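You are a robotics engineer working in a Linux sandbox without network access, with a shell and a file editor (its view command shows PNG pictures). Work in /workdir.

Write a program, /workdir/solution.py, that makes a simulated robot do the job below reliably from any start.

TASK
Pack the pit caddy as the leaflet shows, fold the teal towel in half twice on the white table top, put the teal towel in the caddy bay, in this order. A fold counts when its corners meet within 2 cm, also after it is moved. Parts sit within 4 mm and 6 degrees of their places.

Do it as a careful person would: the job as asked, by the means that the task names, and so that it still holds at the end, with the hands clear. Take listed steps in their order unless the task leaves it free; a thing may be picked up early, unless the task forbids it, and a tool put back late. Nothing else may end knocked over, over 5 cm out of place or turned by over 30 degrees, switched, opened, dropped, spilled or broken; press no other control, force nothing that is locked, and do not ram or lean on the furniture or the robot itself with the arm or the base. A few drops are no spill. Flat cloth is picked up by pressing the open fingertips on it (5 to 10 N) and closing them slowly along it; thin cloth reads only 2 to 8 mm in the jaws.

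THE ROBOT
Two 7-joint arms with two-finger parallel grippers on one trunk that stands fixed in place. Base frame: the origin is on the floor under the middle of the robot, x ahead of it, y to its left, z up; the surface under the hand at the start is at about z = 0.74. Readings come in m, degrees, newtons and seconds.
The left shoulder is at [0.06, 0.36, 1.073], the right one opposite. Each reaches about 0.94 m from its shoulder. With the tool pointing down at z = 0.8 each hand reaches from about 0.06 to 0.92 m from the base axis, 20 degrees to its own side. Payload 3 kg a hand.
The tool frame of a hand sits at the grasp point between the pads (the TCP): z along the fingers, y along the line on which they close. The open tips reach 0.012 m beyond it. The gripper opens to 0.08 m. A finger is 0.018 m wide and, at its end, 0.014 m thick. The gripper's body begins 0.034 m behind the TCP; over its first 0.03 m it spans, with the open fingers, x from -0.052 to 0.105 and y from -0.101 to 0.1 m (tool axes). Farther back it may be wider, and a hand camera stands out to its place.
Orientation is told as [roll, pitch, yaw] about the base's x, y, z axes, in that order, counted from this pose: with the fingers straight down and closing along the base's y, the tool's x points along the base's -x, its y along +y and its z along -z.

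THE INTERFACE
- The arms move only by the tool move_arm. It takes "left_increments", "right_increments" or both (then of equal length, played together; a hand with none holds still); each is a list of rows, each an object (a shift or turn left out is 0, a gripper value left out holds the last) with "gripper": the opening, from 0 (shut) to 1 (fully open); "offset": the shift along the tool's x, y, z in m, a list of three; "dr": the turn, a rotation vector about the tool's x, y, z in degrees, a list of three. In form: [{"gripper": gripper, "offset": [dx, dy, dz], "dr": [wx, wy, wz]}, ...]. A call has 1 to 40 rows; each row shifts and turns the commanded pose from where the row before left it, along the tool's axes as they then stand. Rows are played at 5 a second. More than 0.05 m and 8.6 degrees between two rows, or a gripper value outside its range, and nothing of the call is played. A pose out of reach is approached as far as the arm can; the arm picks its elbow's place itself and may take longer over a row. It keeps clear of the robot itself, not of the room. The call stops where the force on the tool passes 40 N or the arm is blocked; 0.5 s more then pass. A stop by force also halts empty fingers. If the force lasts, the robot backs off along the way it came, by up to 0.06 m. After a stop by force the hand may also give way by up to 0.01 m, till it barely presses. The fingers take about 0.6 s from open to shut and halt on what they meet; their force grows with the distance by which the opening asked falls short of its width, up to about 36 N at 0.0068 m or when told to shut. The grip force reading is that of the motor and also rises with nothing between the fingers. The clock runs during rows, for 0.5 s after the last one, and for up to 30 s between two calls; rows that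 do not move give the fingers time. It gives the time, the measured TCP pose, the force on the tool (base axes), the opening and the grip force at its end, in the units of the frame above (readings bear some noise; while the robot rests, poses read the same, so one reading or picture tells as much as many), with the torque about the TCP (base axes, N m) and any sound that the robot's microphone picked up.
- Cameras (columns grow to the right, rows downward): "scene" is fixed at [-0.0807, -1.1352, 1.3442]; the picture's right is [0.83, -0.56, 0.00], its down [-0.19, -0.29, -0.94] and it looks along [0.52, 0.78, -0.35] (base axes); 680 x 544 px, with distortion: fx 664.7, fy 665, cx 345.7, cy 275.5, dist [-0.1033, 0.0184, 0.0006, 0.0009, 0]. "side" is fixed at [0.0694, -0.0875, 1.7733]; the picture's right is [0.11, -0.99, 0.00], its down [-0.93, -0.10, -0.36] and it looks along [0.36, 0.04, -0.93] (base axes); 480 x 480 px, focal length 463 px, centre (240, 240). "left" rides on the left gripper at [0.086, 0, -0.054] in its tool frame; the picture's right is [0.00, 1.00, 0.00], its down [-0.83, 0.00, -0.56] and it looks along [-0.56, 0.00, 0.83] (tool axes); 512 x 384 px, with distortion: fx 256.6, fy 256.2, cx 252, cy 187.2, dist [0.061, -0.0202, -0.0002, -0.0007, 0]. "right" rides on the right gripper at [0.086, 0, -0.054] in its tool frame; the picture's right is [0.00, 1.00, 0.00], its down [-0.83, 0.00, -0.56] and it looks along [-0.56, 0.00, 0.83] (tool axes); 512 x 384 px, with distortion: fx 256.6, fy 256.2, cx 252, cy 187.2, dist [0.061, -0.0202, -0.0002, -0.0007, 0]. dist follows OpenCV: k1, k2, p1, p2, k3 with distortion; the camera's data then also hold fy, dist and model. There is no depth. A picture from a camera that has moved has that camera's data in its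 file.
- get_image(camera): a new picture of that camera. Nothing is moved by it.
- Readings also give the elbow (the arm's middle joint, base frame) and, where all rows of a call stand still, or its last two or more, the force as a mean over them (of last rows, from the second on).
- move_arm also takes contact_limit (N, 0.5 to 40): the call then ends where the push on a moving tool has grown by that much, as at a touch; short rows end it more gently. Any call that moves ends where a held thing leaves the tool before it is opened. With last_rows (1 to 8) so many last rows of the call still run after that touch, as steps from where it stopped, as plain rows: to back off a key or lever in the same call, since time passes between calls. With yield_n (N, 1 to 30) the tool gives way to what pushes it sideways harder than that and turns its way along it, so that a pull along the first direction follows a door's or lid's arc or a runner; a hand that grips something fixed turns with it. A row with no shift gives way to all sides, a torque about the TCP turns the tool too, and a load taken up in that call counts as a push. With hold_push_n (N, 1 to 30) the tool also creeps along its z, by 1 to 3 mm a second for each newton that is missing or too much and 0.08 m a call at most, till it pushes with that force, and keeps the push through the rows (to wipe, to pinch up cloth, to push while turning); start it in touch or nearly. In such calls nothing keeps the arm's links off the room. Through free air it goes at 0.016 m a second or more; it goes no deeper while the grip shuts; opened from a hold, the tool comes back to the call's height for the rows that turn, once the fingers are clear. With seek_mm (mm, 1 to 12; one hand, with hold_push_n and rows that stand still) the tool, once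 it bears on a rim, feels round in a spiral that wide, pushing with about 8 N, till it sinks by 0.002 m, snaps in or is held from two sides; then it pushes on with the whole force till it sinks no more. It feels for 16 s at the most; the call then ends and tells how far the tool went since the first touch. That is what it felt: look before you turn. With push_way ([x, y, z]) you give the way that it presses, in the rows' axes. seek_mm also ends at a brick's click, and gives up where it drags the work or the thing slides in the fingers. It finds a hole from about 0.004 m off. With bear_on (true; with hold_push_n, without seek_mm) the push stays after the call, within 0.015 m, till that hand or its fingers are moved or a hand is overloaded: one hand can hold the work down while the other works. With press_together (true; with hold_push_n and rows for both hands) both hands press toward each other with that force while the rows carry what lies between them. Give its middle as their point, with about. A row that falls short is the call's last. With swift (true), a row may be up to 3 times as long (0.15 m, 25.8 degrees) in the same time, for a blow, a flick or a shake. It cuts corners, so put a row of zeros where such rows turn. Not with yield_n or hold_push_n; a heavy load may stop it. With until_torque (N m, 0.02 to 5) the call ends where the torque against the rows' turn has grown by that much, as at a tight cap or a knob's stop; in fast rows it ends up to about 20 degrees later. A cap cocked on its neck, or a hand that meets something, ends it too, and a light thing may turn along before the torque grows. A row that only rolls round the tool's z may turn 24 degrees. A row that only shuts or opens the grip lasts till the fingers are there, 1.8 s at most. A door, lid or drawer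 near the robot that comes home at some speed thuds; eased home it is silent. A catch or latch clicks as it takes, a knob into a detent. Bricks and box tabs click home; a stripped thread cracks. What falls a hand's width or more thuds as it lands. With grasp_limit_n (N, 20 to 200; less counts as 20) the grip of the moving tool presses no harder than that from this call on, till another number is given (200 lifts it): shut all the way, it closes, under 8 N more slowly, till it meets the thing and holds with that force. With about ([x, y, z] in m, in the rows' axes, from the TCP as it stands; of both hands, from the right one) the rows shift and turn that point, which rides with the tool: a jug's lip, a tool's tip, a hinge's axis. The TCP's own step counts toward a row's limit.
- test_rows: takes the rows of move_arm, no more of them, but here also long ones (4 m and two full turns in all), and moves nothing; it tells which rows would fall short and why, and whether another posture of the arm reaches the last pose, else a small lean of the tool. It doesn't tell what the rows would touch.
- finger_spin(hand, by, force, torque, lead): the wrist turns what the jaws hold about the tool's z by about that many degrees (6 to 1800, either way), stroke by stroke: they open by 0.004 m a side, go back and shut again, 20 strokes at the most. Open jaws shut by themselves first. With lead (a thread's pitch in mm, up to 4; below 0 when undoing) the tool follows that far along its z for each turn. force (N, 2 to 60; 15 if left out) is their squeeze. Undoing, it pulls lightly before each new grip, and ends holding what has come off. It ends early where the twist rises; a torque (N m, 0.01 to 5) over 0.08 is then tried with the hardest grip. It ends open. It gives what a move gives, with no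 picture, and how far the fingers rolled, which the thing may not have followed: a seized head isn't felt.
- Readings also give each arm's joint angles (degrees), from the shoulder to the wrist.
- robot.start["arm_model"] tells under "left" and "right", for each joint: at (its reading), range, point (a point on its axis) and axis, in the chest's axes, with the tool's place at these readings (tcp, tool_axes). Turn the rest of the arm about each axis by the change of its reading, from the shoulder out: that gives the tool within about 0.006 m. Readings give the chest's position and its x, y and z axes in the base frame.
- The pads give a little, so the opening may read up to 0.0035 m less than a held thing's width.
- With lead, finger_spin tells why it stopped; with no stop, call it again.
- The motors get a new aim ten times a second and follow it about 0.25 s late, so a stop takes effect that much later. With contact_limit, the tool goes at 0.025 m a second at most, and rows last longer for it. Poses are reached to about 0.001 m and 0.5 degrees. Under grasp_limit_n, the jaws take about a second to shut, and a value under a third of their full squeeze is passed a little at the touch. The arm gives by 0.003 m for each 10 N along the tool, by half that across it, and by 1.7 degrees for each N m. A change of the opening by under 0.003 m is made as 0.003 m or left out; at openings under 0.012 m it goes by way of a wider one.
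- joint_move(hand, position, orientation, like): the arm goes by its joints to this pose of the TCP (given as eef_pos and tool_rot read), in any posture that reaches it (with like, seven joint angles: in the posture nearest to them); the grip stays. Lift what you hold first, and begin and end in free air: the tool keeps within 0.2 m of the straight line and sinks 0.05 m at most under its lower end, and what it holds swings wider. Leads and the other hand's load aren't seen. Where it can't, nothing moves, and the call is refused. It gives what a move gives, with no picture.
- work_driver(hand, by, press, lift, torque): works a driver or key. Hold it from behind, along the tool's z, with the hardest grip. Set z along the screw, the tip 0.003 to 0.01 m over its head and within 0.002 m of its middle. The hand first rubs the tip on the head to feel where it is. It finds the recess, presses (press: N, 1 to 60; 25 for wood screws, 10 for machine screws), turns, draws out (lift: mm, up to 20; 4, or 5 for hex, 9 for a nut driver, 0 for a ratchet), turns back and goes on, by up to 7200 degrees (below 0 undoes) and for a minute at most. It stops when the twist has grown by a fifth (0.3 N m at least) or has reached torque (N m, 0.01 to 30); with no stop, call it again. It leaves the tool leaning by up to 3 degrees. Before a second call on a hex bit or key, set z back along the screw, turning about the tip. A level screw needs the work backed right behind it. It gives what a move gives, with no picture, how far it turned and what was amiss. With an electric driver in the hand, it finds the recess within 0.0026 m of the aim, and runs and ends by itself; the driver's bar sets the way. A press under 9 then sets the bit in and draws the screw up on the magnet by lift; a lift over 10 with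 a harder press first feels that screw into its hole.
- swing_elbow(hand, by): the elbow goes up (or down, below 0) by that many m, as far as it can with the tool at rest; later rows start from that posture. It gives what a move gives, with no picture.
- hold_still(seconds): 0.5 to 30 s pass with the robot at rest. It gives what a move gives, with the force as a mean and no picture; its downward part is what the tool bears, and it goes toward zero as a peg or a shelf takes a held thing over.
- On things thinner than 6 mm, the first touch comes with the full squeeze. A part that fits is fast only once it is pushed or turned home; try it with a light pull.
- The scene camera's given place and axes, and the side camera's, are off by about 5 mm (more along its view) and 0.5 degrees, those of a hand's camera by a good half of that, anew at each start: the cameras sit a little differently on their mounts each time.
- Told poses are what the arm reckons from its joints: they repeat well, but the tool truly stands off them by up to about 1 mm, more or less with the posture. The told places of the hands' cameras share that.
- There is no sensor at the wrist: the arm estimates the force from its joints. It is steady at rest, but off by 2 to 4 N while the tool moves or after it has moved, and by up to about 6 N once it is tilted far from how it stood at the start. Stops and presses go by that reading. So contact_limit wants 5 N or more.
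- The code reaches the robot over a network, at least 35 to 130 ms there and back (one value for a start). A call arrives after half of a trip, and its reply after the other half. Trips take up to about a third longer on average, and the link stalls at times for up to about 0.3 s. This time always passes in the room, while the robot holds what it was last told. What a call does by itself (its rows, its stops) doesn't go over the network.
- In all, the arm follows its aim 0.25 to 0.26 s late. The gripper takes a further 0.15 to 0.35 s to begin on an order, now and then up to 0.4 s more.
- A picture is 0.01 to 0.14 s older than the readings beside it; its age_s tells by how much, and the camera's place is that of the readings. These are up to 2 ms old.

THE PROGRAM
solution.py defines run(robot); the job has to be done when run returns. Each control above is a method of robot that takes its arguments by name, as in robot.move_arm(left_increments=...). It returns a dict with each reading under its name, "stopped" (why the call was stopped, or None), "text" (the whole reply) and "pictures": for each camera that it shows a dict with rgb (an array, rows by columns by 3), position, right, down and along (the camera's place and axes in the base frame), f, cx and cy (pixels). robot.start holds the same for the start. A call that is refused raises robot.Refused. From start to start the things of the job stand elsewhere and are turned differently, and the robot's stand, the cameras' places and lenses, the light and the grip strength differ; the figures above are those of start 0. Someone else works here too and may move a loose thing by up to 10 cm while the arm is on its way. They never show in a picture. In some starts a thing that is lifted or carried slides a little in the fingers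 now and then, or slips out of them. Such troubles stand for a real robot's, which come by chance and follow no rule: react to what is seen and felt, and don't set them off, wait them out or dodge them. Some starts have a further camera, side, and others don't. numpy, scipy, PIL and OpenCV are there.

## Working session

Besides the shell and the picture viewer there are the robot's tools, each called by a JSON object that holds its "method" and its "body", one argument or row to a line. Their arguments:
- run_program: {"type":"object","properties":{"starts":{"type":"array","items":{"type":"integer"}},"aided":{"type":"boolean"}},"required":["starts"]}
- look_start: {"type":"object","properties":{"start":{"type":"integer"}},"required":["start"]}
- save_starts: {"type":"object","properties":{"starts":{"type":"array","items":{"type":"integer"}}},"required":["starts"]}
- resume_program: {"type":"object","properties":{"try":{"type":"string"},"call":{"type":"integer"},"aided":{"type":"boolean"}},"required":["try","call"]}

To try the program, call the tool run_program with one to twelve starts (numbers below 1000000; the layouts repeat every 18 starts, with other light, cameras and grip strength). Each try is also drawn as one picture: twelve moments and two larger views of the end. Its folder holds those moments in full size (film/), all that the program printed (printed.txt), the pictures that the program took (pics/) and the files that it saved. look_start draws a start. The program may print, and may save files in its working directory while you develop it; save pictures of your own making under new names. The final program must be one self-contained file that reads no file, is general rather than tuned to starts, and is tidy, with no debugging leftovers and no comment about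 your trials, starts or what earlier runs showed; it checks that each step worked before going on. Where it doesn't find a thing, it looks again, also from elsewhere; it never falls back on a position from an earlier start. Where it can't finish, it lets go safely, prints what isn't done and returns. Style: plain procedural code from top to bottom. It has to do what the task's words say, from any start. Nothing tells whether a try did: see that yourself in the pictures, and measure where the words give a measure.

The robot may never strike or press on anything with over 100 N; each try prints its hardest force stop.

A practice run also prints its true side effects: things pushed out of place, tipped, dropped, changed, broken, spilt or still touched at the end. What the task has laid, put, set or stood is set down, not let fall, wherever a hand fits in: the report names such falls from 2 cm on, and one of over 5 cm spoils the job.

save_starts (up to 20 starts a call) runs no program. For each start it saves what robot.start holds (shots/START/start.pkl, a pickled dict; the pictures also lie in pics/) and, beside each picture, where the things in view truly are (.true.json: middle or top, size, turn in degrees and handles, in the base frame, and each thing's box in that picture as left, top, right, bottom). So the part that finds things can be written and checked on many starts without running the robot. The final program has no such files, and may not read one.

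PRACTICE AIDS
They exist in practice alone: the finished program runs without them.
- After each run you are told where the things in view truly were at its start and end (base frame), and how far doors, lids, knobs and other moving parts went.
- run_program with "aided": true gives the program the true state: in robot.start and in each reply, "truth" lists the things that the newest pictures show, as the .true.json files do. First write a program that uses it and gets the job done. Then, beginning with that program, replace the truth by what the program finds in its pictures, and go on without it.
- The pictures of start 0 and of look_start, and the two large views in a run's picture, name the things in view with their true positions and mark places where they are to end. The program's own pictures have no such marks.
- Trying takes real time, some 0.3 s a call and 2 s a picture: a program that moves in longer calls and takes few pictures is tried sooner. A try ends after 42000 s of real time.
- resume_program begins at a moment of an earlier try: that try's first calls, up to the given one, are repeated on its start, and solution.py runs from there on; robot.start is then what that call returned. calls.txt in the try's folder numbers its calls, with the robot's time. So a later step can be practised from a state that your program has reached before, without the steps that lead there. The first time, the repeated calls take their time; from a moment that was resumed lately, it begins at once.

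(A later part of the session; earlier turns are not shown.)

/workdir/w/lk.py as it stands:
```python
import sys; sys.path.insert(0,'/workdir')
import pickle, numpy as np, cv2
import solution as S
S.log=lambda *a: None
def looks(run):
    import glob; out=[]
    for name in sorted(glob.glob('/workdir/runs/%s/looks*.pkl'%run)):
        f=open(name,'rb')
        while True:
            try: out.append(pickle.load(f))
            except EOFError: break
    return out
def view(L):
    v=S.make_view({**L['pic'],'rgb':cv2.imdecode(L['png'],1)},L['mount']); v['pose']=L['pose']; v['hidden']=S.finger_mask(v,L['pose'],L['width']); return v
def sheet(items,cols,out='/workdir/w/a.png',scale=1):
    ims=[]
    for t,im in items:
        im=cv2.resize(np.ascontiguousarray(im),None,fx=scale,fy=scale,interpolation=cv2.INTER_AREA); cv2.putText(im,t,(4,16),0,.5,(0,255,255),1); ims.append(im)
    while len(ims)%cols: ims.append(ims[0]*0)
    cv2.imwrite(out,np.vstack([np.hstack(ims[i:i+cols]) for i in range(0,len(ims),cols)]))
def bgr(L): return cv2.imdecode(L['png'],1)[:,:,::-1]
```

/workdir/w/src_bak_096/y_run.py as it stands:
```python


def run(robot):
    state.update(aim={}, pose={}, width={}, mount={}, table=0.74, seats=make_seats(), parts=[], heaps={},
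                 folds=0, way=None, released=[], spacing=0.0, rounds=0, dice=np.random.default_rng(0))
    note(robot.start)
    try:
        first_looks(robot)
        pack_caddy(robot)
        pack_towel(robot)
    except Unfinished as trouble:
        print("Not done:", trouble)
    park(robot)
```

```bash
cd /workdir; cat src/j_fold.py
```

```text
# ---------------------------------------------------------------- folding the towel
# Each fold is made by lifting the towel along its fold line, so that the halves hang side by side,
# and sweeping it down on the table with the fold leading.

# The towel after each fold: its size along the fold and across it, and how ragged its outline may be.
STRIP = (TOWEL_LONG + 0.003, TOWEL_SHORT / 2, 0.0103)
PACKET = (TOWEL_SHORT / 2 + 0.002, TOWEL_LONG / 2 + 0.007, 0.007)
LOOP_OPENING, LOOP_OUT, LOOP_PITCH, LOOP_TURN, LOOP_LIFT = 0.045, 0.004, -15, 18, 0.095
RIDGE_REACH, RIDGE_TIPS, RIDGE_PITCH, RIDGE_SLOPE = 0.108, 0.042, -40, 22
GATE = np.array([BAY[0], -CADDY_HALF[1] - 0.065])
SCOOP_OPENING, SCOOP_ROLL, DRAW_LIFT = 0.03, 7, 0.14
FAIRLY_OPEN, MOST_ROUNDS = 0.08, 60


def sweep_course(hang, end):
    return np.array([[0, hang + 0.025], [0.8 * hang, 0.72 * hang], [1.45 * hang, end + 0.01], [1.45 * hang + 0.02, end]])


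def ridge_ways(first, loop, outward):
    """The poses for the second fold: one hand pinches the loop and lifts it, the other takes the ridge that rises."""
    second, out = OTHER[first], np.concatenate([outward, np.zeros(outward.shape[:-1] + (4,))], -1)
    pinch = fingertips_down(loop + LOOP_OUT * outward, wrist_yaw(first, loop, heading(-outward))[0], LOOP_PITCH)
    take = raised(fingertips_down(loop - RIDGE_REACH * outward,
                                  wrist_yaw(second, loop, heading(outward))[0], RIDGE_PITCH), RIDGE_TIPS)
    lifted = pinch + [0, 0, LOOP_LIFT, 0, LOOP_TURN, 0]
    return {first: np.stack([pinch, lifted, lifted], -2),
            second: np.stack([raised(take, 0.06) - 0.07 * out, raised(take, 0.04) - 0.04 * out, take], -2)}


def ridge_effort(first, loop, outward):
    crossed = np.maximum(-SIDE[first] * outward[..., 1] - 0.35, 0)
    return np.maximum(effort(ridge_ways(first, loop, outward)), 0.6 + 0.39 * cramped(first, loop)) + 10 * crossed


def strip_lays(leads, pitches, spacing):
    """The ways of laying the first fold, rated also by how well the second one can follow."""
    course = sweep_course(TOWEL_SHORT / 2 - 0.02, 0.012)
    frames, costs = free_frames(np.arange(-60, 61, 10), leads, course[-1, 0], TOWEL_LONG + 0.02)
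    if len(frames):
        loops = frames[:, :2] + 0.015 * travel(frames)
        later = np.min([ridge_effort(hand, loops, travel(frames)) for hand in HANDS], axis=0)
        around = frames[:, None, :2] + np.array([[-0.28], [-0.2], [0.12]]) * travel(frames)[:, None]
        crowded = cKDTree(obstacles()).query(np.insert(around, 2, state["table"] + 0.1, axis=2))[0].min(axis=1) < 0.05
        costs += 2 * np.maximum(later, 0.6) + 2 * (later > 1) + crowded
    return rate_lays(frames, costs, HANDS, spacing, course, [[pitches[hand]] for hand in HANDS])


def fold_along(robot, corners):
    """Folds the spread towel along its length, measured from the side that trailed; False if the arms can't."""
    first, second = min(corners[:2], corners[2:], key=lambda side: side.sum(axis=0) @ state["way"])
    inward, cloud = left_of(unit(second - first)), obstacles()
    ends = dict(zip(HANDS, sorted((first, second), key=lambda end: -end[1])))
    middles = {hand: ends[hand] + (TOWEL_SHORT / 2 - 0.002) * inward for hand in HANDS}
    across = unit(ends["left"] - ends["right"])
    onward = np.sign(-left_of(across) @ inward)

    def pose_at(hand, edge):
        spot = edge - SIDE[hand] * across * 0.012
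        return fingertips_down(spot, wrist_yaw(hand, spot, heading(across) - 90 - 90 * SIDE[hand])[0], pitches[hand])

    options = []
    for pitches in (dict(zip(HANDS, pair)) for pair in lattice(NIP_PITCHES, NIP_PITCHES)):
        options.append((pitches, {hand: pose_at(hand, middles[hand]) for hand in HANDS}))
    for pitches, poses in sorted(options, key=lambda option: max(effort(approach(option[1])), 0.75)):
        lays = strip_lays([-1, 1], pitches, TOWEL_LONG - 0.04)
        if (lays and all(can_nip(*item) for item in poses.items())
                and free_hands(poses.values(), cloud) and can_approach(robot, poses)):
            break
    else:
        return False
    lead = min(lays, key=lambda lay: lay[0] + 0.4 * (lay[1][3] != onward))[1][3]
    if move(robot, approach(poses), opening=NIP_OPENING):
        return True
    for hand in HANDS:
        view, outward = look(robot, hand), SIDE[hand] * across
        edge, base = edge_near(view, middles[hand], outward), edge_near(view, ends[hand] - 0.03 * outward, -inward)
        if edge is None or base is None:
            return False
        poses[hand] = pose_at(hand, edge + 0.7 * inward * ((base - ends[hand]) @ inward))
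    nip(robot, poses)
    missed = {hand: pose for hand, pose in poses.items() if not has_cloth(hand)}
    leave_cloth(robot, list(missed), NIP_OPENING)
    if take_cloth(robot, missed, []) and lift(robot, HANDS, 0.185):
        spacing = pull_taut(robot, TOWEL_LONG)
        ways = all(map(has_cloth, HANDS)) and reach_lay(robot, strip_lays([lead], pitches, spacing))
        if ways and not move(robot, ways, step=0.014):
            leave_cloth(robot, HANDS)
            state.update(folds=1, towel=state["towel"] - 0.05 * state["way"])
            return True
    give_up(robot)
    return True


def packet_lays(pitches, spacing):
    """The ways of laying the second fold so that it points at the end of the caddy's bay."""
    course = sweep_course(TOWEL_LONG / 2 - 0.022, 0.014)
    before, aside, askew, lead = lattice(span(0.07, 0.19, 0.02), span(-0.04, 0.1, 0.02), np.arange(-30, 31, 10), [-1, 1]).T
    way = direction(state["caddy"][2] + 90 + askew)
    ends = in_caddy(GATE)[:2] - way * before[:, None] - left_of(way) * aside[:, None]
    frames = np.c_[ends, heading(way * lead[:, None]), lead]
    rim = lattice(np.linspace(-course[-1, 0], 0, 4), [-0.08, 0.08])
    room = room_at(ends[:, None] + way[:, None] * rim[:, :1] + left_of(way)[:, None] * rim[:, 1:]).min(axis=1)
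    swing = np.abs(frames[:, 2] + 90 - heading(state["aim"]["left"] - state["aim"]["right"]) % 360)
    costs = 0.006 * np.abs(askew) + 0.5 * np.abs(aside) / before + 0.001 * np.abs(wrap(swing)) + 3 * np.abs(before - 0.12)
    fit = (room > 0.01) & (np.abs(frames[:, 2]) < 115) & (np.abs(aside) < 0.6 * before)
    return rate_lays(frames[fit], costs[fit], HANDS, spacing, course, pitches, apart=0.04)


def take_ridge(robot, first, loop, outward):
    """Gets hold of the strip's fold line with both hands and brings it level; False if a hand misses."""
    second, ways = OTHER[first], ridge_ways(first, loop, outward)
    if not nip(robot, {first: ways[first][0]}) or go(robot, first, ways[first][1], step=0.01):
        return False
    for lower in (0.0, 0.012):
        if go(robot, second, *raised(ways[second][1:], -lower), step=0.025, opening=0.08):
            return False
        note(robot.move_arm(**{second + "_increments": [{"gripper": part} for part in (0.7, 0.45, 0.2, 0.0)]}))
        if has_cloth(second, 4):
            pivot, pose = (raised(state["aim"][hand], 0.135) for hand in (first, second))
            tilt = Rotation.from_rotvec(np.r_[left_of(outward), 0] * RIDGE_SLOPE, degrees=True)
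            level = {first: [np.r_[pivot[:4], -16, pivot[5]]],
                     second: [np.r_[pivot[:3] + tilt.apply(pose[:3] - pivot[:3]), 0, -20, pose[5]]]}
            return move(robot, level, step=0.015) in (None, "out of reach")
        set_jaws(robot, second, 0.08)
    return False


def fold_across(robot, loop, outward):
    """Folds the strip in half, given the middle of its folded side; False if the arms can't."""
    cloud = obstacles()
    for first in sorted(HANDS, key=lambda hand: ridge_effort(hand, loop, outward)):
        ways = ridge_ways(first, loop, outward)
        lead_in = approach({hand: raised(way[0], 0 if hand == first else -0.1) for hand, way in ways.items()}, 0.17)
        if (ridge_effort(first, loop, outward) < 1.15 and effort(lead_in) < 1.15
                and all(free_hands([*lead_in[hand], *ways[hand]], cloud, 0.08) for hand in HANDS)
                and in_reach(robot, {hand: [*lead_in[hand], *raised(ways[hand], 0.003)] for hand in HANDS})):
            break
    else:
        return False
    if move(robot, lead_in, opening=LOOP_OPENING):
        return True
    note(robot.swing_elbow(hand=OTHER[first], by=0.2))
    seen = edge_near(look(robot, first), loop, outward)
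    if seen is None:
        return False
    if take_ridge(robot, first, seen, outward) and all(map(has_cloth, HANDS)):
        aims = state["aim"]
        lays = packet_lays([[aims[hand][4], -25] for hand in HANDS], length((aims["left"] - aims["right"])[:2]))
        ways = reach_lay(robot, lays)
        if ways and not move(robot, ways, step=0.014):
            leave_cloth(robot, HANDS)
            hems = np.sign(left_of(state["way"]) @ (aims[OTHER[first]] - aims[first])[:2])
            state.update(folds=2, towel=state["towel"] - 0.08 * state["way"], hems=hems)
            return True
    give_up(robot)
    return True


def smooth_towel(robot, outline, corners):
    """Strokes the corners of the spread towel flat for as long as that opens it further.

    Returns its outline and corners then, and whether some of it must be folded under, out of the fingers' reach.
    """
    tips, lacks = tips_of(outline)
    rough, missed = (lacks > 0.6 * NEAT_TIP) | ((tips - tips.mean(axis=0)) @ state["way"] > 0), 0
    while rough.any():
        area, sides = area_of(outline), unit(np.roll(tips, -1, axis=0) - tips)
        for k in sorted(np.flatnonzero(rough), key=lambda k: tips[k, 1]):
            missed += not smooth_corner(robot, tips[k], unit(sides[k - 1] - sides[k]), np.clip(2 * lacks[k] + 0.018, 0.07, 0.13))
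        outline, corners = see_towel(robot)
        tips, lacks = tips_of(outline)
        rough = (lacks > NEAT_TIP) & (area_of(outline) > area + 0.002)
    return outline, corners, np.sum(lacks > NEAT_TIP) > missed


def fold_towel(robot):
    """Spreads the towel till it lies flat and folds it twice, starting anew whenever a fold isn't neat."""
    while state["rounds"] < MOST_ROUNDS:
        state["rounds"] += 1
        outline, corners = see_towel(robot)
        strip = loop_of(outline, state["way"], *STRIP) if state["folds"] == 1 else None
        spread = tucked = False
        if area_of(outline) > FAIRLY_OPEN:
            outline, corners, tucked = smooth_towel(robot, outline, corners)
            spread = tips_of(outline)[1].max() < NEAT_TIP
        if not (strip and fold_across(robot, *strip) or spread and fold_along(robot, rectangle_of(outline)[0])):
            corners = [corner for hem in free_hems(outline, state["way"]) for corner in hem_corners(outline, hem)] + corners
            hands, spacing, flaps = lift_towel(robot, outline, corners)
            if hands:
                lay_flat(robot, hands, spacing, flaps, turn_over=tucked)
        if state["folds"] == 2:
            return
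    raise Unfinished("the towel could not be folded neatly")


# ---------------------------------------------------------------- putting the towel away

def see_packet(robot):
    """Looks straight down at the folded towel and the caddy; returns the towel's outline, or None."""
    stand_back(robot)
    x, y = state["towel"]
    for ahead in (0.055, 0.11):
        place = np.r_[max(x + ahead, 0.42), (2 * y + state["caddy"][1]) / 3, state["table"] + SAFE_HEIGHT]
        view = look_from(robot, "left", np.r_[place, 0, 25, 0])
        outline = towel_outline([view], *work_area(), height=0.004)
        if outline is not None and follow_caddy(view):
            state["towel"] = centre_of(outline)
            break
    return outline


def draw_packet(robot, loop, outward, course):
    """Scoops up the packet's fold and draws it along a course of places in the caddy's frame and heights.

    Most of the packet stays on what it lies on, which keeps the layers together.
    """
    roll = np.radians(SCOOP_ROLL)
    spots = np.array([in_caddy(spot)[:2] for spot in course[:, :2]])
    yaws = segment(wrap(heading(outward) - 90), state["caddy"][2], len(course) + 1)[1:]

    def way_for(loop, pitch):
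        scoop = fingertips_down(loop + outward * (0.0095 - SCOOP_OPENING / 2), wrap(heading(outward) - 90), pitch)
        scoop += [0, 0, ground_at(loop) + roll * (SCOOP_OPENING / 2 + FINGERTIP[2]), -SCOOP_ROLL, 0, 0]
        return np.vstack([scoop, fingertips_down(spots, yaws, pitch) + course[:, 2:] * np.eye(6)[2]])

    cloud = obstacles()
    for pitch in sorted((-15, 12, 20), key=lambda pitch: max(effort({"left": way_for(loop, pitch)}), 0.5)):
        way = way_for(loop, pitch)
        if free_hands(way, cloud, SCOOP_OPENING, 0.002) and in_reach(robot, {"left": [raised(way[0], 0.12), *way]}):
            break
    else:
        return False
    if hop(robot, {"left": raised(way[0], 0.12)}, opening=SCOOP_OPENING):
        return False
    loop = edge_near(look(robot, "left"), loop, outward)
    if loop is None:
        return False
    way = way_for(loop, pitch)
    done = nip(robot, {"left": way[0]}, -outward) and has_cloth("left", 4)
    if done:
        way[0] = raised(state["aim"]["left"], 0.01)
        done = not any(go(robot, "left", *stretch, step=0.012) for stretch in np.array_split(way, 2))
        state["way"] = direction(state["aim"]["left"][5] + 90)
    done = done and has_cloth("left")
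    leave_cloth(robot, ["left"], 0.026)
    return done


def smooth_packet(robot, loop, outward):
    """Strokes the packet flat where its corners lie on each other."""
    aside = state["hems"] * left_of(outward)
    smooth_corner(robot, loop - PACKET[1] * outward + PACKET[0] / 2 * aside, unit(aside - outward), 0.08)


def stow_course(grip, lined_up):
    """The course on which the packet is drawn up to the bay's end, or from there over the wall into the bay."""
    if lined_up:
        over = np.array([[-0.165, 0.07], [-0.14, 0.085], [-0.10, 0.085], [-0.04, 0.055], [0.02, 0.035], [0.086, 0.018]])
        return np.c_[np.full(len(over), BAY[0]), over][over[:, 0] > min(grip[1] + 0.015, 0.08)]
    goal = np.r_[GATE[0], max(GATE[1] - 0.02, grip[1] + 0.05)]
    return np.c_[goal - np.outer([1.3, 0.5, 0], unit(goal - grip)) * DRAW_LIFT, [DRAW_LIFT, 0.65 * DRAW_LIFT, 0.014]]


def stow_towel(robot):
    """Draws the packet up to the bay's end and then into it, looking at it after each step; False if it isn't neat."""
    lined_up = smooth = False
    for _ in range(9):
        outline = see_packet(robot)
        if outline is None:
            break
        in_bay = (np.abs(caddy_spots(outline) - BAY) < BAY_HALF + 0.002).all()
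        packet = loop_of(outline, state["way"], *PACKET[:2], PACKET[2] + 0.003 * (in_bay and not smooth or not lined_up))
        if packet is None or in_bay and smooth:
            return packet is not None
        if in_bay or not lined_up:
            smooth_packet(robot, *packet)
        smooth = in_bay
        if not in_bay and draw_packet(robot, *packet, stow_course(caddy_spots(packet[0] - 0.02 * packet[1]), lined_up)):
            state["towel"], lined_up = state["aim"]["left"][:2] - 0.08 * state["way"], True
    return False


def pack_towel(robot):
    chart_table(robot)
    fold_towel(robot)
    while not stow_towel(robot):
        fold_towel(robot)
```

```bash
cd /workdir; cat src/y_run.py; cat w/e4.py; cat w/dev.py; cat build.sh
```

```text
def run(robot):
    state.update(aim={}, pose={}, width={}, mount={}, table=0.74, walls=np.ones(2), seats=make_seats(), parts=[],
                 failed=[], heaps={}, folds=0, way=np.zeros(2), spacing=0.0, rounds=0, dice=np.random.default_rng(0))
    note(robot.start)
    try:
        first_looks(robot)
        pack_caddy(robot)
        pack_towel(robot)
    except Unfinished as trouble:
        print("Not done:", trouble)
    park(robot)

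# ---- batch: own acceptance, truth only logged
ROUNDS = 26
def tgap(robot, tag):
    c = truth_corners(); w = state["way"]
    if c is None or not w.any(): log("GAP", tag, "none"); return 1.0
    d = c - c.mean(0); g = length(c[:, None] - c).max()
    log("GAP", tag, round(g * 1000), np.round(np.c_[d[:, :2] @ w, d[:, :2] @ left_of(w), c[:, 2] - .74] * 1000).ravel()); return g
_tr = take_ridge
def take_ridge(robot, first, *a):
    log("JOINTS", *[np.round(state["reply"][h + "_joint angles"]) for h in HANDS])
    r = _tr(robot, first, *a)
    log("RIDGE", first, r, state["width"], state["pose"], *[np.round(state["reply"][h + "_joint angles"]) for h in HANDS]); return r
_sp = see_packet
def see_packet(robot):
    o = _sp(robot); _D["g"] = tgap(robot, "bay" if o is not None and (np.abs(caddy_spots(o) - BAY) < BAY_HALF + 0.002).all() else "table")
    return o
_st = stow_towel
def stow_towel(robot):
    r = _st(robot); log("STOWED", r, _D["g"]); return r
_smp = smooth_packet
def smooth_packet(robot, loop, outward):
    c = truth_corners(); tip = loop - PACKET[1] * outward + PACKET[0] / 2 * state["hems"] * left_of(outward)
    log("PTIP", tip, None if c is None else (c[:, :2].mean(0) - tip) * 1000); return _smp(robot, loop, outward)
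_ft = pack_towel
def pack_towel(robot):
    state["rounds"] = MOST_ROUNDS - ROUNDS; log("PACKED"); _ft(robot); log("DONE")
    print("rounds", state["rounds"] - MOST_ROUNDS + ROUNDS, "gap", _D["g"])


# ---------------- DEV instrumentation (not part of the final program)
import pickle as _pk, time as _tm, traceback as _tb, sys as _sys
np.set_printoptions(suppress=True, precision=4, linewidth=250)
_D = {"n": 0, "depth": 0, "looks": 0}
def _fmt(x):
    if isinstance(x, dict):
        if "foot" in x: return "<%s %s %s z%s y%.0f%s>" % (x["colour"], x["kind"], (x["foot"]*1000).round(1), np.degrees(x["axes"][:2,2]).round(1), heading(x["axes"][:,0]), " s%.2f" % x["score"] if "score" in x else "")
        if "raw" in x: return "view%s" % x.get("id", "")
        if "spot" in x: return "seat(%s %s %.3f)" % (x["colour"], x["kind"], x["rest"])
        return "{" + ",".join("%s:%s" % (k, _fmt(v)) for k, v in x.items()) + "}"
    if isinstance(x, np.ndarray): return str(x.round(4)) if x.size < 13 else "arr%s" % (x.shape,)
    if isinstance(x, (list, tuple)): return "[" + ", ".join(map(_fmt, x[:12])) + "]"
    if isinstance(x, (float, np.floating)): return "%.4g" % x
    if hasattr(x, "move_arm"): return ""
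    return str(x)
def log(*a):
    with open("log.txt", "a") as f: f.write("%4d %6.1f %s%s\n" % (_D["n"], state.get("reply", {}).get("t", 0), " " * _D["depth"], " ".join(map(_fmt, a))))
def _wrap(name, args=True, pre=False, extra=None):
    f = globals().get(name)
    if f is None: return
    def g(*a, **k):
        if pre: log(">", name, *(a if args else ()))
        _D["depth"] += 1; t = _tm.process_time()
        try: r = f(*a, **k)
        finally: _D["depth"] -= 1
        log(name, *(a if args and not pre else ()), "->", r, *(extra() if extra else ()), "cpu%.1f" % (_tm.process_time() - t) if _tm.process_time() - t > 1 else "")
        return r
    globals()[name] = g
_look = look
def look(robot, hand):
    v = _look(robot, hand); _D["looks"] += 1; v["id"] = "%d%s" % (_D["n"], hand[0])
    p = _D["pic"]
    with open("looks%s.pkl" % (_D["looks"] // 100 or ""), "ab") as f:
        _pk.dump(dict(n=_D["n"], hand=hand, by=_sys._getframe(1).f_code.co_name, pic={k: x for k, x in p.items() if k != "rgb"}, png=cv2.imencode(".png", p["rgb"])[1], pose=v["pose"], width=state["width"][hand], mount=state["mount"].get(hand), truth=_D.get("truth"),
                      state={k: x for k, x in state.items() if k not in ("views", "reply", "heaps")}), f)
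    return v
class _Robot:
    def __init__(s, r): s.r = r; s.start = r.start; s.Refused = r.Refused
    def __getattr__(s, name):
        f = getattr(s.r, name)
        def g(**k):
            _D["n"] += 1
            try: r = f(**k)
            except s.Refused as e: log("REFUSED", name, str(e)[:200]); raise
            if "truth" in r: _D["truth"] = r["truth"]
            if name == "get_image": _D["pic"] = r["pictures"][k["camera"]]
            elif name in ("swing_elbow", "joint_move"): log("SWING" if name[0] == "s" else "UNWIND", _sys._getframe(1).f_code.co_name, k["hand"], state["reply"][k["hand"] + "_elbow"], r[k["hand"] + "_elbow"], np.round(state["reply"][k["hand"] + "_joint angles"]), np.round(r[k["hand"] + "_joint angles"]))
            elif name == "test_rows":
                if "fall short" in r["text"]: log("short:", r["text"][:130].replace("\n", " "))
            else:
                snd = [l for l in r["text"].splitlines() if "sound" in l.lower() or "heard" in l.lower()]
                extra = [l for l in r["text"].splitlines() if "out of reach" in l or (l.split(":")[0] not in r and not l.startswith(("chest", "left_", "right_", "t:")))]
                if "blocked" in str(r.get("stopped")): log("BLOCK", r["left_elbow"], r["right_elbow"], np.round(r["left_joint angles"]), np.round(r["right_joint angles"]))
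                if extra and not r.get("stopped"): log("TEXT", " | ".join(extra)[:400])
                if r.get("stopped") or snd or "contact_limit" in k or "hold_push_n" in k:
                    log("STOP" if r.get("stopped") else "move", str(r.get("stopped")).replace("the force on the tool changed by as much as was asked","touch")[:330], snd, *[(h[0], np.array(r[h + "_eef_pos"]), np.array(r[h + "_force"]), r[h + "_gripper_width"], *((np.array(r[h + "_torque"]), np.array(r[h + "_tool_rot"])) if "hold_push_n" in k else ())) for h in HANDS if h + "_increments" in k])
            return r
        return g
for _n in ("find_caddy", "find_leaflet", "find_mount", "nothing_moved", "in_reach"): _wrap(_n, args=False)
for _n in ("refit_caddy",): _wrap(_n)
for _n in ("check_grip", "set_jaws"): _wrap(_n)
_wrap("plan_transfer", args=False)
for _n in ("fill_seat", "pick_up", "insert", "shift", "set_down"): _wrap(_n, pre=True)
_wrap("survey", extra=lambda: (len(state["views"]), state["parts"]))
_pl = part_likeness
def part_likeness(views, part, *a, **k):
    r = _pl(views, part, *a, **k)
    if _sys._getframe(1).f_code.co_name in ("pick_up", "fill_seat") or (_sys._getframe(1).f_code.co_name == "nothing_moved" and r < 0.5): log("likeness", views, part, r)
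    return r
_run = run
def run(robot):
    try: _run(_Robot(robot))
    except Exception: log(_tb.format_exc()); print(_tb.format_exc()[-600:])
    log("END", [s["filled"] for s in state["seats"]]); _pk.dump({k: x for k, x in state.items() if k not in ("views", "reply")}, open("state.pkl", "wb"))
    print("calls", _D["n"], "looks", _D["looks"], "filled", sum(s["filled"] for s in state["seats"]))
for _n in ("plan_lift", "free_hems"): _wrap(_n, args=False)
_wrap("reach_lay", args=False, extra=lambda: (state["way"], state["aim"]["left"].round(2), state["aim"]["right"].round(2)))
_wrap("nip", extra=lambda: (state["width"],))
for _n in ("pull_taut", "edge_near"): _wrap(_n)
for _n in ("fold_along", "fold_across", "take_ridge", "draw_packet", "give_up"): _wrap(_n, pre=True)
_wrap("lift_towel", args=False, pre=True); _wrap("lay_flat", pre=True)
_lo = loop_of
def loop_of(o, *a):
    r = _lo(o, *a); c, st = rectangle_of(o); log("RECT", (length(np.roll(c, -1, 0) - c) * 1000).round(), round(st * 1000, 1), "->", r); return r

_wrap("take_corner", args=False)
def plane_img(v, lo, hi, res=.001):
    P = np.stack(np.broadcast_arrays(np.arange(hi[0], lo[0], -res)[:, None], np.arange(hi[1], lo[1], -res)[None], .742), -1)
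    uv = project(v, P).astype(np.float32)
    return np.uint8(255 * np.clip(cv2.remap(v["rgb"], uv[..., 0], uv[..., 1], cv2.INTER_CUBIC)[:, :, ::-1] * .7, 0, 1) ** .7).copy()
def save_img(tag, im):
    _D["snaps"] = _D.get("snaps", 0) + 1; cv2.imwrite("s%02d_%s.png" % (_D["snaps"], tag), im)
def truth_corners():
    t = [t for t in (_D.get("truth") or []) if "towel" in t["name"]]
    return np.array(t[0]["own_corners"]) if t else None
def draw_outline(views, o, tag="see"):
    mid = (o.min(0) + o.max(0)) / 2; lo, hi, res = mid - .26, mid + .26, .0012
    im = plane_img(min(views, key=lambda v: length(v["at"][:2] - mid)), lo, hi, res)
    px = lambda p: (int((hi[1] - p[1]) / res), int((hi[0] - p[0]) / res))
    for p in o[::2]: cv2.circle(im, px(p), 0, (0, 255, 255), -1)
    for c in corners_of(o, views)[:7]:
        cv2.line(im, px(c["tip"]), px(c["tip"] + .03 * c["inward"]), (0, 0, 255), 1); cv2.putText(im, "%.2f%s" % (c["score"], "f" * int(c["flat"])), px(c["tip"] - .02 * c["inward"] + [0, .015]), 0, .45, (0, 0, 200), 1)
    tc = truth_corners()
    if tc is not None:
        for k, p in enumerate(tc): cv2.circle(im, px(p), 3, (255, 0, 255), 1); cv2.putText(im, str(k), px(p + [0, -.005, 0]), 0, .4, (255, 0, 255), 1)
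        log("TRUE", tc.ravel(), np.array([length(tc[i] - tc[j]) for i, j in ((0, 1), (1, 2), (2, 3), (3, 0), (0, 2), (1, 3))]).round(3))
    cv2.putText(im, "n%d mid %.2f %.2f area %.4f" % (_D["n"], *mid, area_of(o)), (4, im.shape[0] - 6), 0, .45, (255, 0, 0), 1)
    save_img(tag, im)
_to = towel_outline
def towel_outline(views, *a, **k):
    o = _to(views, *a, **k)
    if o is not None and _sys._getframe(1).f_code.co_name in ("see_towel", "see_packet"): draw_outline(views, o)
    return o

_pl2 = plan_lift
def plan_lift(robot, o, cs):
    picks, poses = _pl2(robot, o, cs)
    name = "s%02d_see.png" % _D["snaps"]; im = cv2.imread(name); hi = centre_of(o) + .26
    px = lambda p: (int((hi[1] - p[1]) / .0012), int((hi[0] - p[0]) / .0012))
    for p in poses.values():
        for s in (-1, 1): cv2.circle(im, px(p[:2] + s * .032 * direction(p[5] + 90)), 5, (255, 255, 255), 2)
    cv2.imwrite(name, im); return picks, poses

def scene_snap(robot, tag):
    im = robot.get_image(camera="scene")["pictures"]["scene"]["rgb"][:, :, ::-1]
    cv2.imwrite("h%02d_%s.jpg" % (_D.get("snaps", 0), tag), im)
_ho = hang_out
def hang_out(robot, hands):
    r = _ho(robot, hands); log("HANG", r, state["width"])
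    if _D.get("shake_snaps"): scene_snap(robot, "b")
    return r
_wrap("fold_down", args=False, pre=True); _wrap("corner_near")

_wrap("smooth_corner", pre=True); _wrap("smooth_towel", args=False, pre=True)
_tips = tips_of
def tips_of(o):
    r = _tips(o)
    if _sys._getframe(1).f_code.co_name == "smooth_towel": log("LACKS", (r[1] * 1000).round(1), round(area_of(o), 4))
    return r
_wrap("stroke", args=False)
#!/bin/bash
# ./build.sh [extra files...]  -> solution.py
cd /workdir && python3 w/lint.py && cat src/*.py "$@" > solution.py && python3 -c "import solution" && wc -l solution.py
```

```bash
cd /workdir; f=runs/097_start50/solution.py; awk '/^def fold_along/,/^def packet_lays/' $f; awk '/^def fold_towel/,/^# -----/' $f | head -40; awk '/^def lay_flat/,/^# -----/' $f | head -20; awk '/^def stow_towel/,/^def pack_towel/' $f | head -30; cat w/t50.py; cat w/t43.py
```

```text
def fold_along(robot, first, second):
    """Folds the spread towel along its length, given the corners of a long side; False if the arms can't."""
    inward, cloud = left_of(unit(second - first)), obstacles()
    ends = dict(zip(HANDS, sorted((first, second), key=lambda end: -end[1])))
    middles = {hand: ends[hand] + (TOWEL_SHORT / 2 - 0.002) * inward for hand in HANDS}
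    across = unit(ends["left"] - ends["right"])
    onward = np.sign(-left_of(across) @ inward)

    def pose_at(hand, edge):
        spot = edge - SIDE[hand] * across * 0.012
        return fingertips_down(spot, wrist_yaw(hand, spot, heading(across) - 90 - 90 * SIDE[hand])[0], pitches[hand])

    options = []
    for pitches in (dict(zip(HANDS, pair)) for pair in lattice(NIP_PITCHES, NIP_PITCHES)):
        options.append((pitches, {hand: pose_at(hand, middles[hand]) for hand in HANDS}))
    for pitches, poses in sorted(options, key=lambda option: max(effort(approach(option[1])), 0.75)):
        lays = strip_lays([-1, 1], pitches, TOWEL_LONG - 0.04)
        if (lays and all(can_nip(*item) for item in poses.items())
                and free_hands(poses.values(), cloud) and can_approach(robot, poses)):
            break
    else:
        return False
    lead = min(lays, key=lambda lay: lay[0] + 0.4 * (lay[1][3] != onward))[1][3]
    if move(robot, approach(poses), opening=NIP_OPENING):
        return True
    for hand in HANDS:
        view, outward = look(robot, hand), SIDE[hand] * across
        edge, base = edge_near(view, middles[hand], outward), edge_near(view, ends[hand] - 0.03 * outward, -inward)
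        if edge is None or base is None:
            return False
        poses[hand] = pose_at(hand, edge + 0.7 * inward * ((base - ends[hand]) @ inward))
    if nip(robot, poses) and lift(robot, HANDS, 0.185):
        spacing = pull_taut(robot, TOWEL_LONG)
        ways = all(map(has_cloth, HANDS)) and reach_lay(robot, strip_lays([lead], pitches, spacing))
        if ways and not move(robot, ways, step=0.014):
            leave_cloth(robot, HANDS)
            state.update(folds=1, towel=state["towel"] - 0.05 * state["way"])
            return True
    give_up(robot)
    return True


def packet_lays(pitches, spacing):
def fold_towel(robot):
    """Spreads the towel till it lies flat and folds it twice, starting anew whenever a fold isn't neat."""
    while state["rounds"] < MOST_ROUNDS:
        state["rounds"] += 1
        outline, corners = see_towel(robot)
        strip = loop_of(outline, state["way"], *STRIP) if state["folds"] == 1 else None
        edge = clean_edge(outline, state["way"])
        if not (strip and fold_across(robot, *strip) or edge and fold_along(robot, *edge)):
            hands, spacing, flaps = lift_towel(robot, outline, corners)
            if hands:
                lay_flat(robot, hands, spacing, flaps)
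        if state["folds"] == 2:
            return
    raise Unfinished("the towel could not be folded neatly")


# ---------------------------------------------------------------- putting the towel away
def lay_flat(robot, hands, spacing, flaps):
    """Lays the hanging towel out on the table, at its full length if there is room."""
    hang = np.interp(spacing, [0, 0.1, 0.26, 0.33], [0.42, 0.35, TOWEL_LONG - FLAP, TOWEL_SHORT - FLAP])
    for shares in ((1.0, 0.85), (0.6,)):
        ways = reach_lay(robot, [lay for share in shares for lay in flat_lays(hands, spacing, flaps, hang, share)])
        if ways and not move(robot, ways, step=0.014):
            state["towel"] -= state["way"] * hang / 2
            return leave_cloth(robot, hands)
    give_up(robot)


# ---------------------------------------------------------------- folding the towel
def stow_towel(robot):
    """Draws the packet up to the bay's end, looks at it again and draws it in; False if it isn't neat."""
    lined_up = False
    for _ in range(7):
        outline = see_packet(robot)
        if outline is None:
            return False
        in_bay = (np.abs(caddy_spots(outline) - BAY) < BAY_HALF + 0.002).all(axis=1)
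        packet = loop_of(outline, state["way"], *PACKET[:2], PACKET[2] + 0.003 * in_bay.any())
        if packet is None or in_bay.all():
            return packet is not None
        grip = caddy_spots(packet[0] - 0.02 * packet[1])
        if lined_up:
            over = np.array([[-0.165, 0.07], [-0.14, 0.085], [-0.10, 0.085], [-0.04, 0.055], [0.02, 0.035], [0.086, 0.018]])
            course = np.c_[np.full(len(over), BAY[0]), over][over[:, 0] > min(grip[1] + 0.015, 0.08)]
        else:
            goal = np.r_[GATE[0], max(GATE[1] - 0.02, grip[1] + 0.05)]
            course = np.c_[goal - np.outer([1.3, 0.5, 0], unit(goal - grip)) * DRAW_LIFT,
                           [DRAW_LIFT, 0.65 * DRAW_LIFT, 0.014]]
        if draw_packet(robot, *packet, course):
            state["towel"], lined_up = state["aim"]["left"][:2] - 0.08 * state["way"], True
    raise Unfinished("the folded towel could not be put into the bay")


def pack_towel(robot):
def stow_towel(robot):
    try: r = _st(robot)
    except Unfinished: r = None
    log("STOWED", r, _D["g"]); return bool(r) and state["rounds"] > MOST_ROUNDS - 5
_ft = pack_towel
from lk import *
import glob,os
def pdata(prefix):
    name='/workdir/w/pk_%s.pkl'%prefix
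    if os.path.exists(name): return pickle.load(open(name,'rb'))
    out=[]
    for d in sorted(glob.glob('/workdir/runs/%s_*'%prefix)):
        run=d.split('/')[-1]
        for L in looks(run):
            if L['by'] in('look_from','see_packet') and L['state'].get('folds')==2:
                S.state.update(pickle.load(open(d+'/state.pkl','rb'))); S.state.update(L['state']); v=view(L); o=S.towel_outline([v],*S.work_area(),height=.004)
                t=[t for t in (L['truth'] or []) if 'towel' in t['name']]
                if o is not None and t: out.append(dict(run=run,L=L,o=o,tc=np.array(t[0]['own_corners']),near=[]))
            elif L['by'] in('near_pics','corner_height') and out: out[-1]['near'].append(L)
    pickle.dump(out,open(name,'wb')); return out
if __name__=='__main__':
    items=[]
    for p in('096','097','101'):
        for e in pdata(p):
            S.state.update(e['L']['state']); cs,stray=S.rectangle_of(e['o']); tc=e['tc']; g=1000*S.length(tc[:,None]-tc).max(); w=S.state['way']
            if stray>.012: continue
            c=cs[S.length(cs-tc[:,:2].mean(0)).argmin()]; s=S.left_of(w)*np.sign(S.left_of(w)@(cs.mean(0)-c)); u=np.arange(-.015,.085,.001)
            P=c+u[:,None,None]*w+u[None,:,None]*s; P=np.dstack([P,np.full(P.shape[:2],.746)]); row=[]
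            for L in [e['L']]+(e['near'][-1:] or [None]):
                if L is None: row.append(row[0]*0); continue
                v=view(L); im=np.nan_to_num(S.sample(S.layer(v,'bright'),S.project(v,P))).astype(np.float32)
                im=np.log(cv2.GaussianBlur(im,(0,0),.8)+1e-3); im=np.uint8(np.clip(128+(im-np.median(im[25:,25:]))*300,0,255)); row.append(cv2.cvtColor(im,cv2.COLOR_GRAY2BGR))
            for q in tc: cv2.circle(row[0],(int((q[:2]-c)@s*1000+15),int((q[:2]-c)@w*1000+15)),1,(0,0,255),1)
            cv2.putText(row[0],'%d z%d'%(g,np.ptp(tc[:,2])*1000),(28,96),0,.4,(255,0,0),1); items.append((g,np.hstack(row)))
    items.sort(key=lambda x:x[0]); ims=[im for _,im in items]; print(len(ims))
    while len(ims)%9: ims.append(ims[0]*0)
    cv2.imwrite('a.png',np.vstack([np.hstack(ims[i:i+9]) for i in range(0,len(ims),9)]))
# fake-robot crash test of the towel part
from lk import *
from scipy.spatial.transform import Rotation
import time
run='097_start50'
st=pickle.load(open('/workdir/runs/%s/state.pkl'%run,'rb')); S.state.update(st); S.state.update(failed=[],rounds=0,folds=0,way=np.array([1.,0]))
class R:
    class Refused(Exception): pass
    pose={h:S.rest_pose(h) for h in S.HANDS}; w={h:.08 for h in S.HANDS}; n=0
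    def rep(s):
        d={'stopped':None,'text':'','t':0}
        for h in S.HANDS: d.update({h+'_eef_pos':list(s.pose[h][:3]),h+'_tool_rot':list(s.pose[h][3:]),h+'_gripper_width':max(s.w[h],.0035),h+'_elbow':S.arm_points(h,s.pose[h])[0],h+'_joint angles':[0]*7})
        return d
    def move_arm(s,**k):
        import json; json.dumps(k); s.n+=1
        for h in S.HANDS:
            rows=k.get(h+'_increments',[]); assert len(rows)<=40
            for r in rows:
                A=S.tool_axes(s.pose[h]); o=np.array(r.get('offset',[0,0,0.])); dr=np.array(r.get('dr',[0,0,0.])); assert np.linalg.norm(o)<=.05 and np.linalg.norm(dr)<=8.6,(o,dr)
                s.pose[h]=S.pose_from(s.pose[h][:3]+A@o,A@Rotation.from_rotvec(dr,degrees=True).as_matrix())
                if 'gripper' in r: s.w[h]=r['gripper']*.08
        assert any(h+'_increments' in k for h in S.HANDS)
        return s.rep()
    def test_rows(s,**k): return {'text':''}
    def swing_elbow(s,**k): return s.rep()
r=R(); S.state['aim']={}; S.note(r.rep())
def rect(c,a,b,yaw,cut=0):
    P=np.array([[-a,-b],[a,-b],[a,b-cut],[a-cut,b],[-a,b],[-a,-b]])/2; L=np.vstack([S.segment(p,q,int(np.linalg.norm(q-p)/.002)+2)[:-1] for p,q in zip(P,P[1:])]); return c+L@S.turn(yaw)[:2,:2].T
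seq=iter([.12,.12,.06,0,0,0,0,0])
def see_towel(robot):
    S.stand_back(robot); x,y=.5,-.1
    S.move(robot,S.abreast({h:S.roomy(h,[x-.09*s,y+.145*s,1.1,0,-3,-90*s]) for h,s in S.SIDE.items()}),opening=.08)
    o=rect(S.state['towel'],.389,.275/(1+S.state['folds']),S.heading(S.state['way'])+90,next(seq)); S.flatness=lambda *a:1
    print('see',S.state['folds'],S.tips_of(o)[1]); return o,S.corners_of(o,[])
def see_packet(robot):
    S.stand_back(robot); c=S.state['towel']
    if np.abs(S.caddy_spots(c)-S.BAY).max()<.03: c=S.in_caddy(S.BAY)[:2]
    print('packet',S.caddy_spots(c)); return rect(c,.2,.14,S.heading(S.state['way']))
S.see_towel=see_towel; S.see_packet=see_packet; S.look=lambda *a:None; S.edge_near=lambda v,s,o:s; S.chart_table=lambda r:None
for n in ('stroke','smooth_corner','fold_along','fold_across','lay_flat','draw_packet','give_up','stow_towel'):
    def w(f,n):
        def g(*a,**k):
            t=time.time(); x=f(*a,**k); print(n,x,round(time.time()-t,1)); return x
        return g
    setattr(S,n,w(getattr(S,n),n))
S.state['towel']=np.array([.52,S.state['caddy'][1]-.42]); S.pack_towel(r); print(r.n)
```

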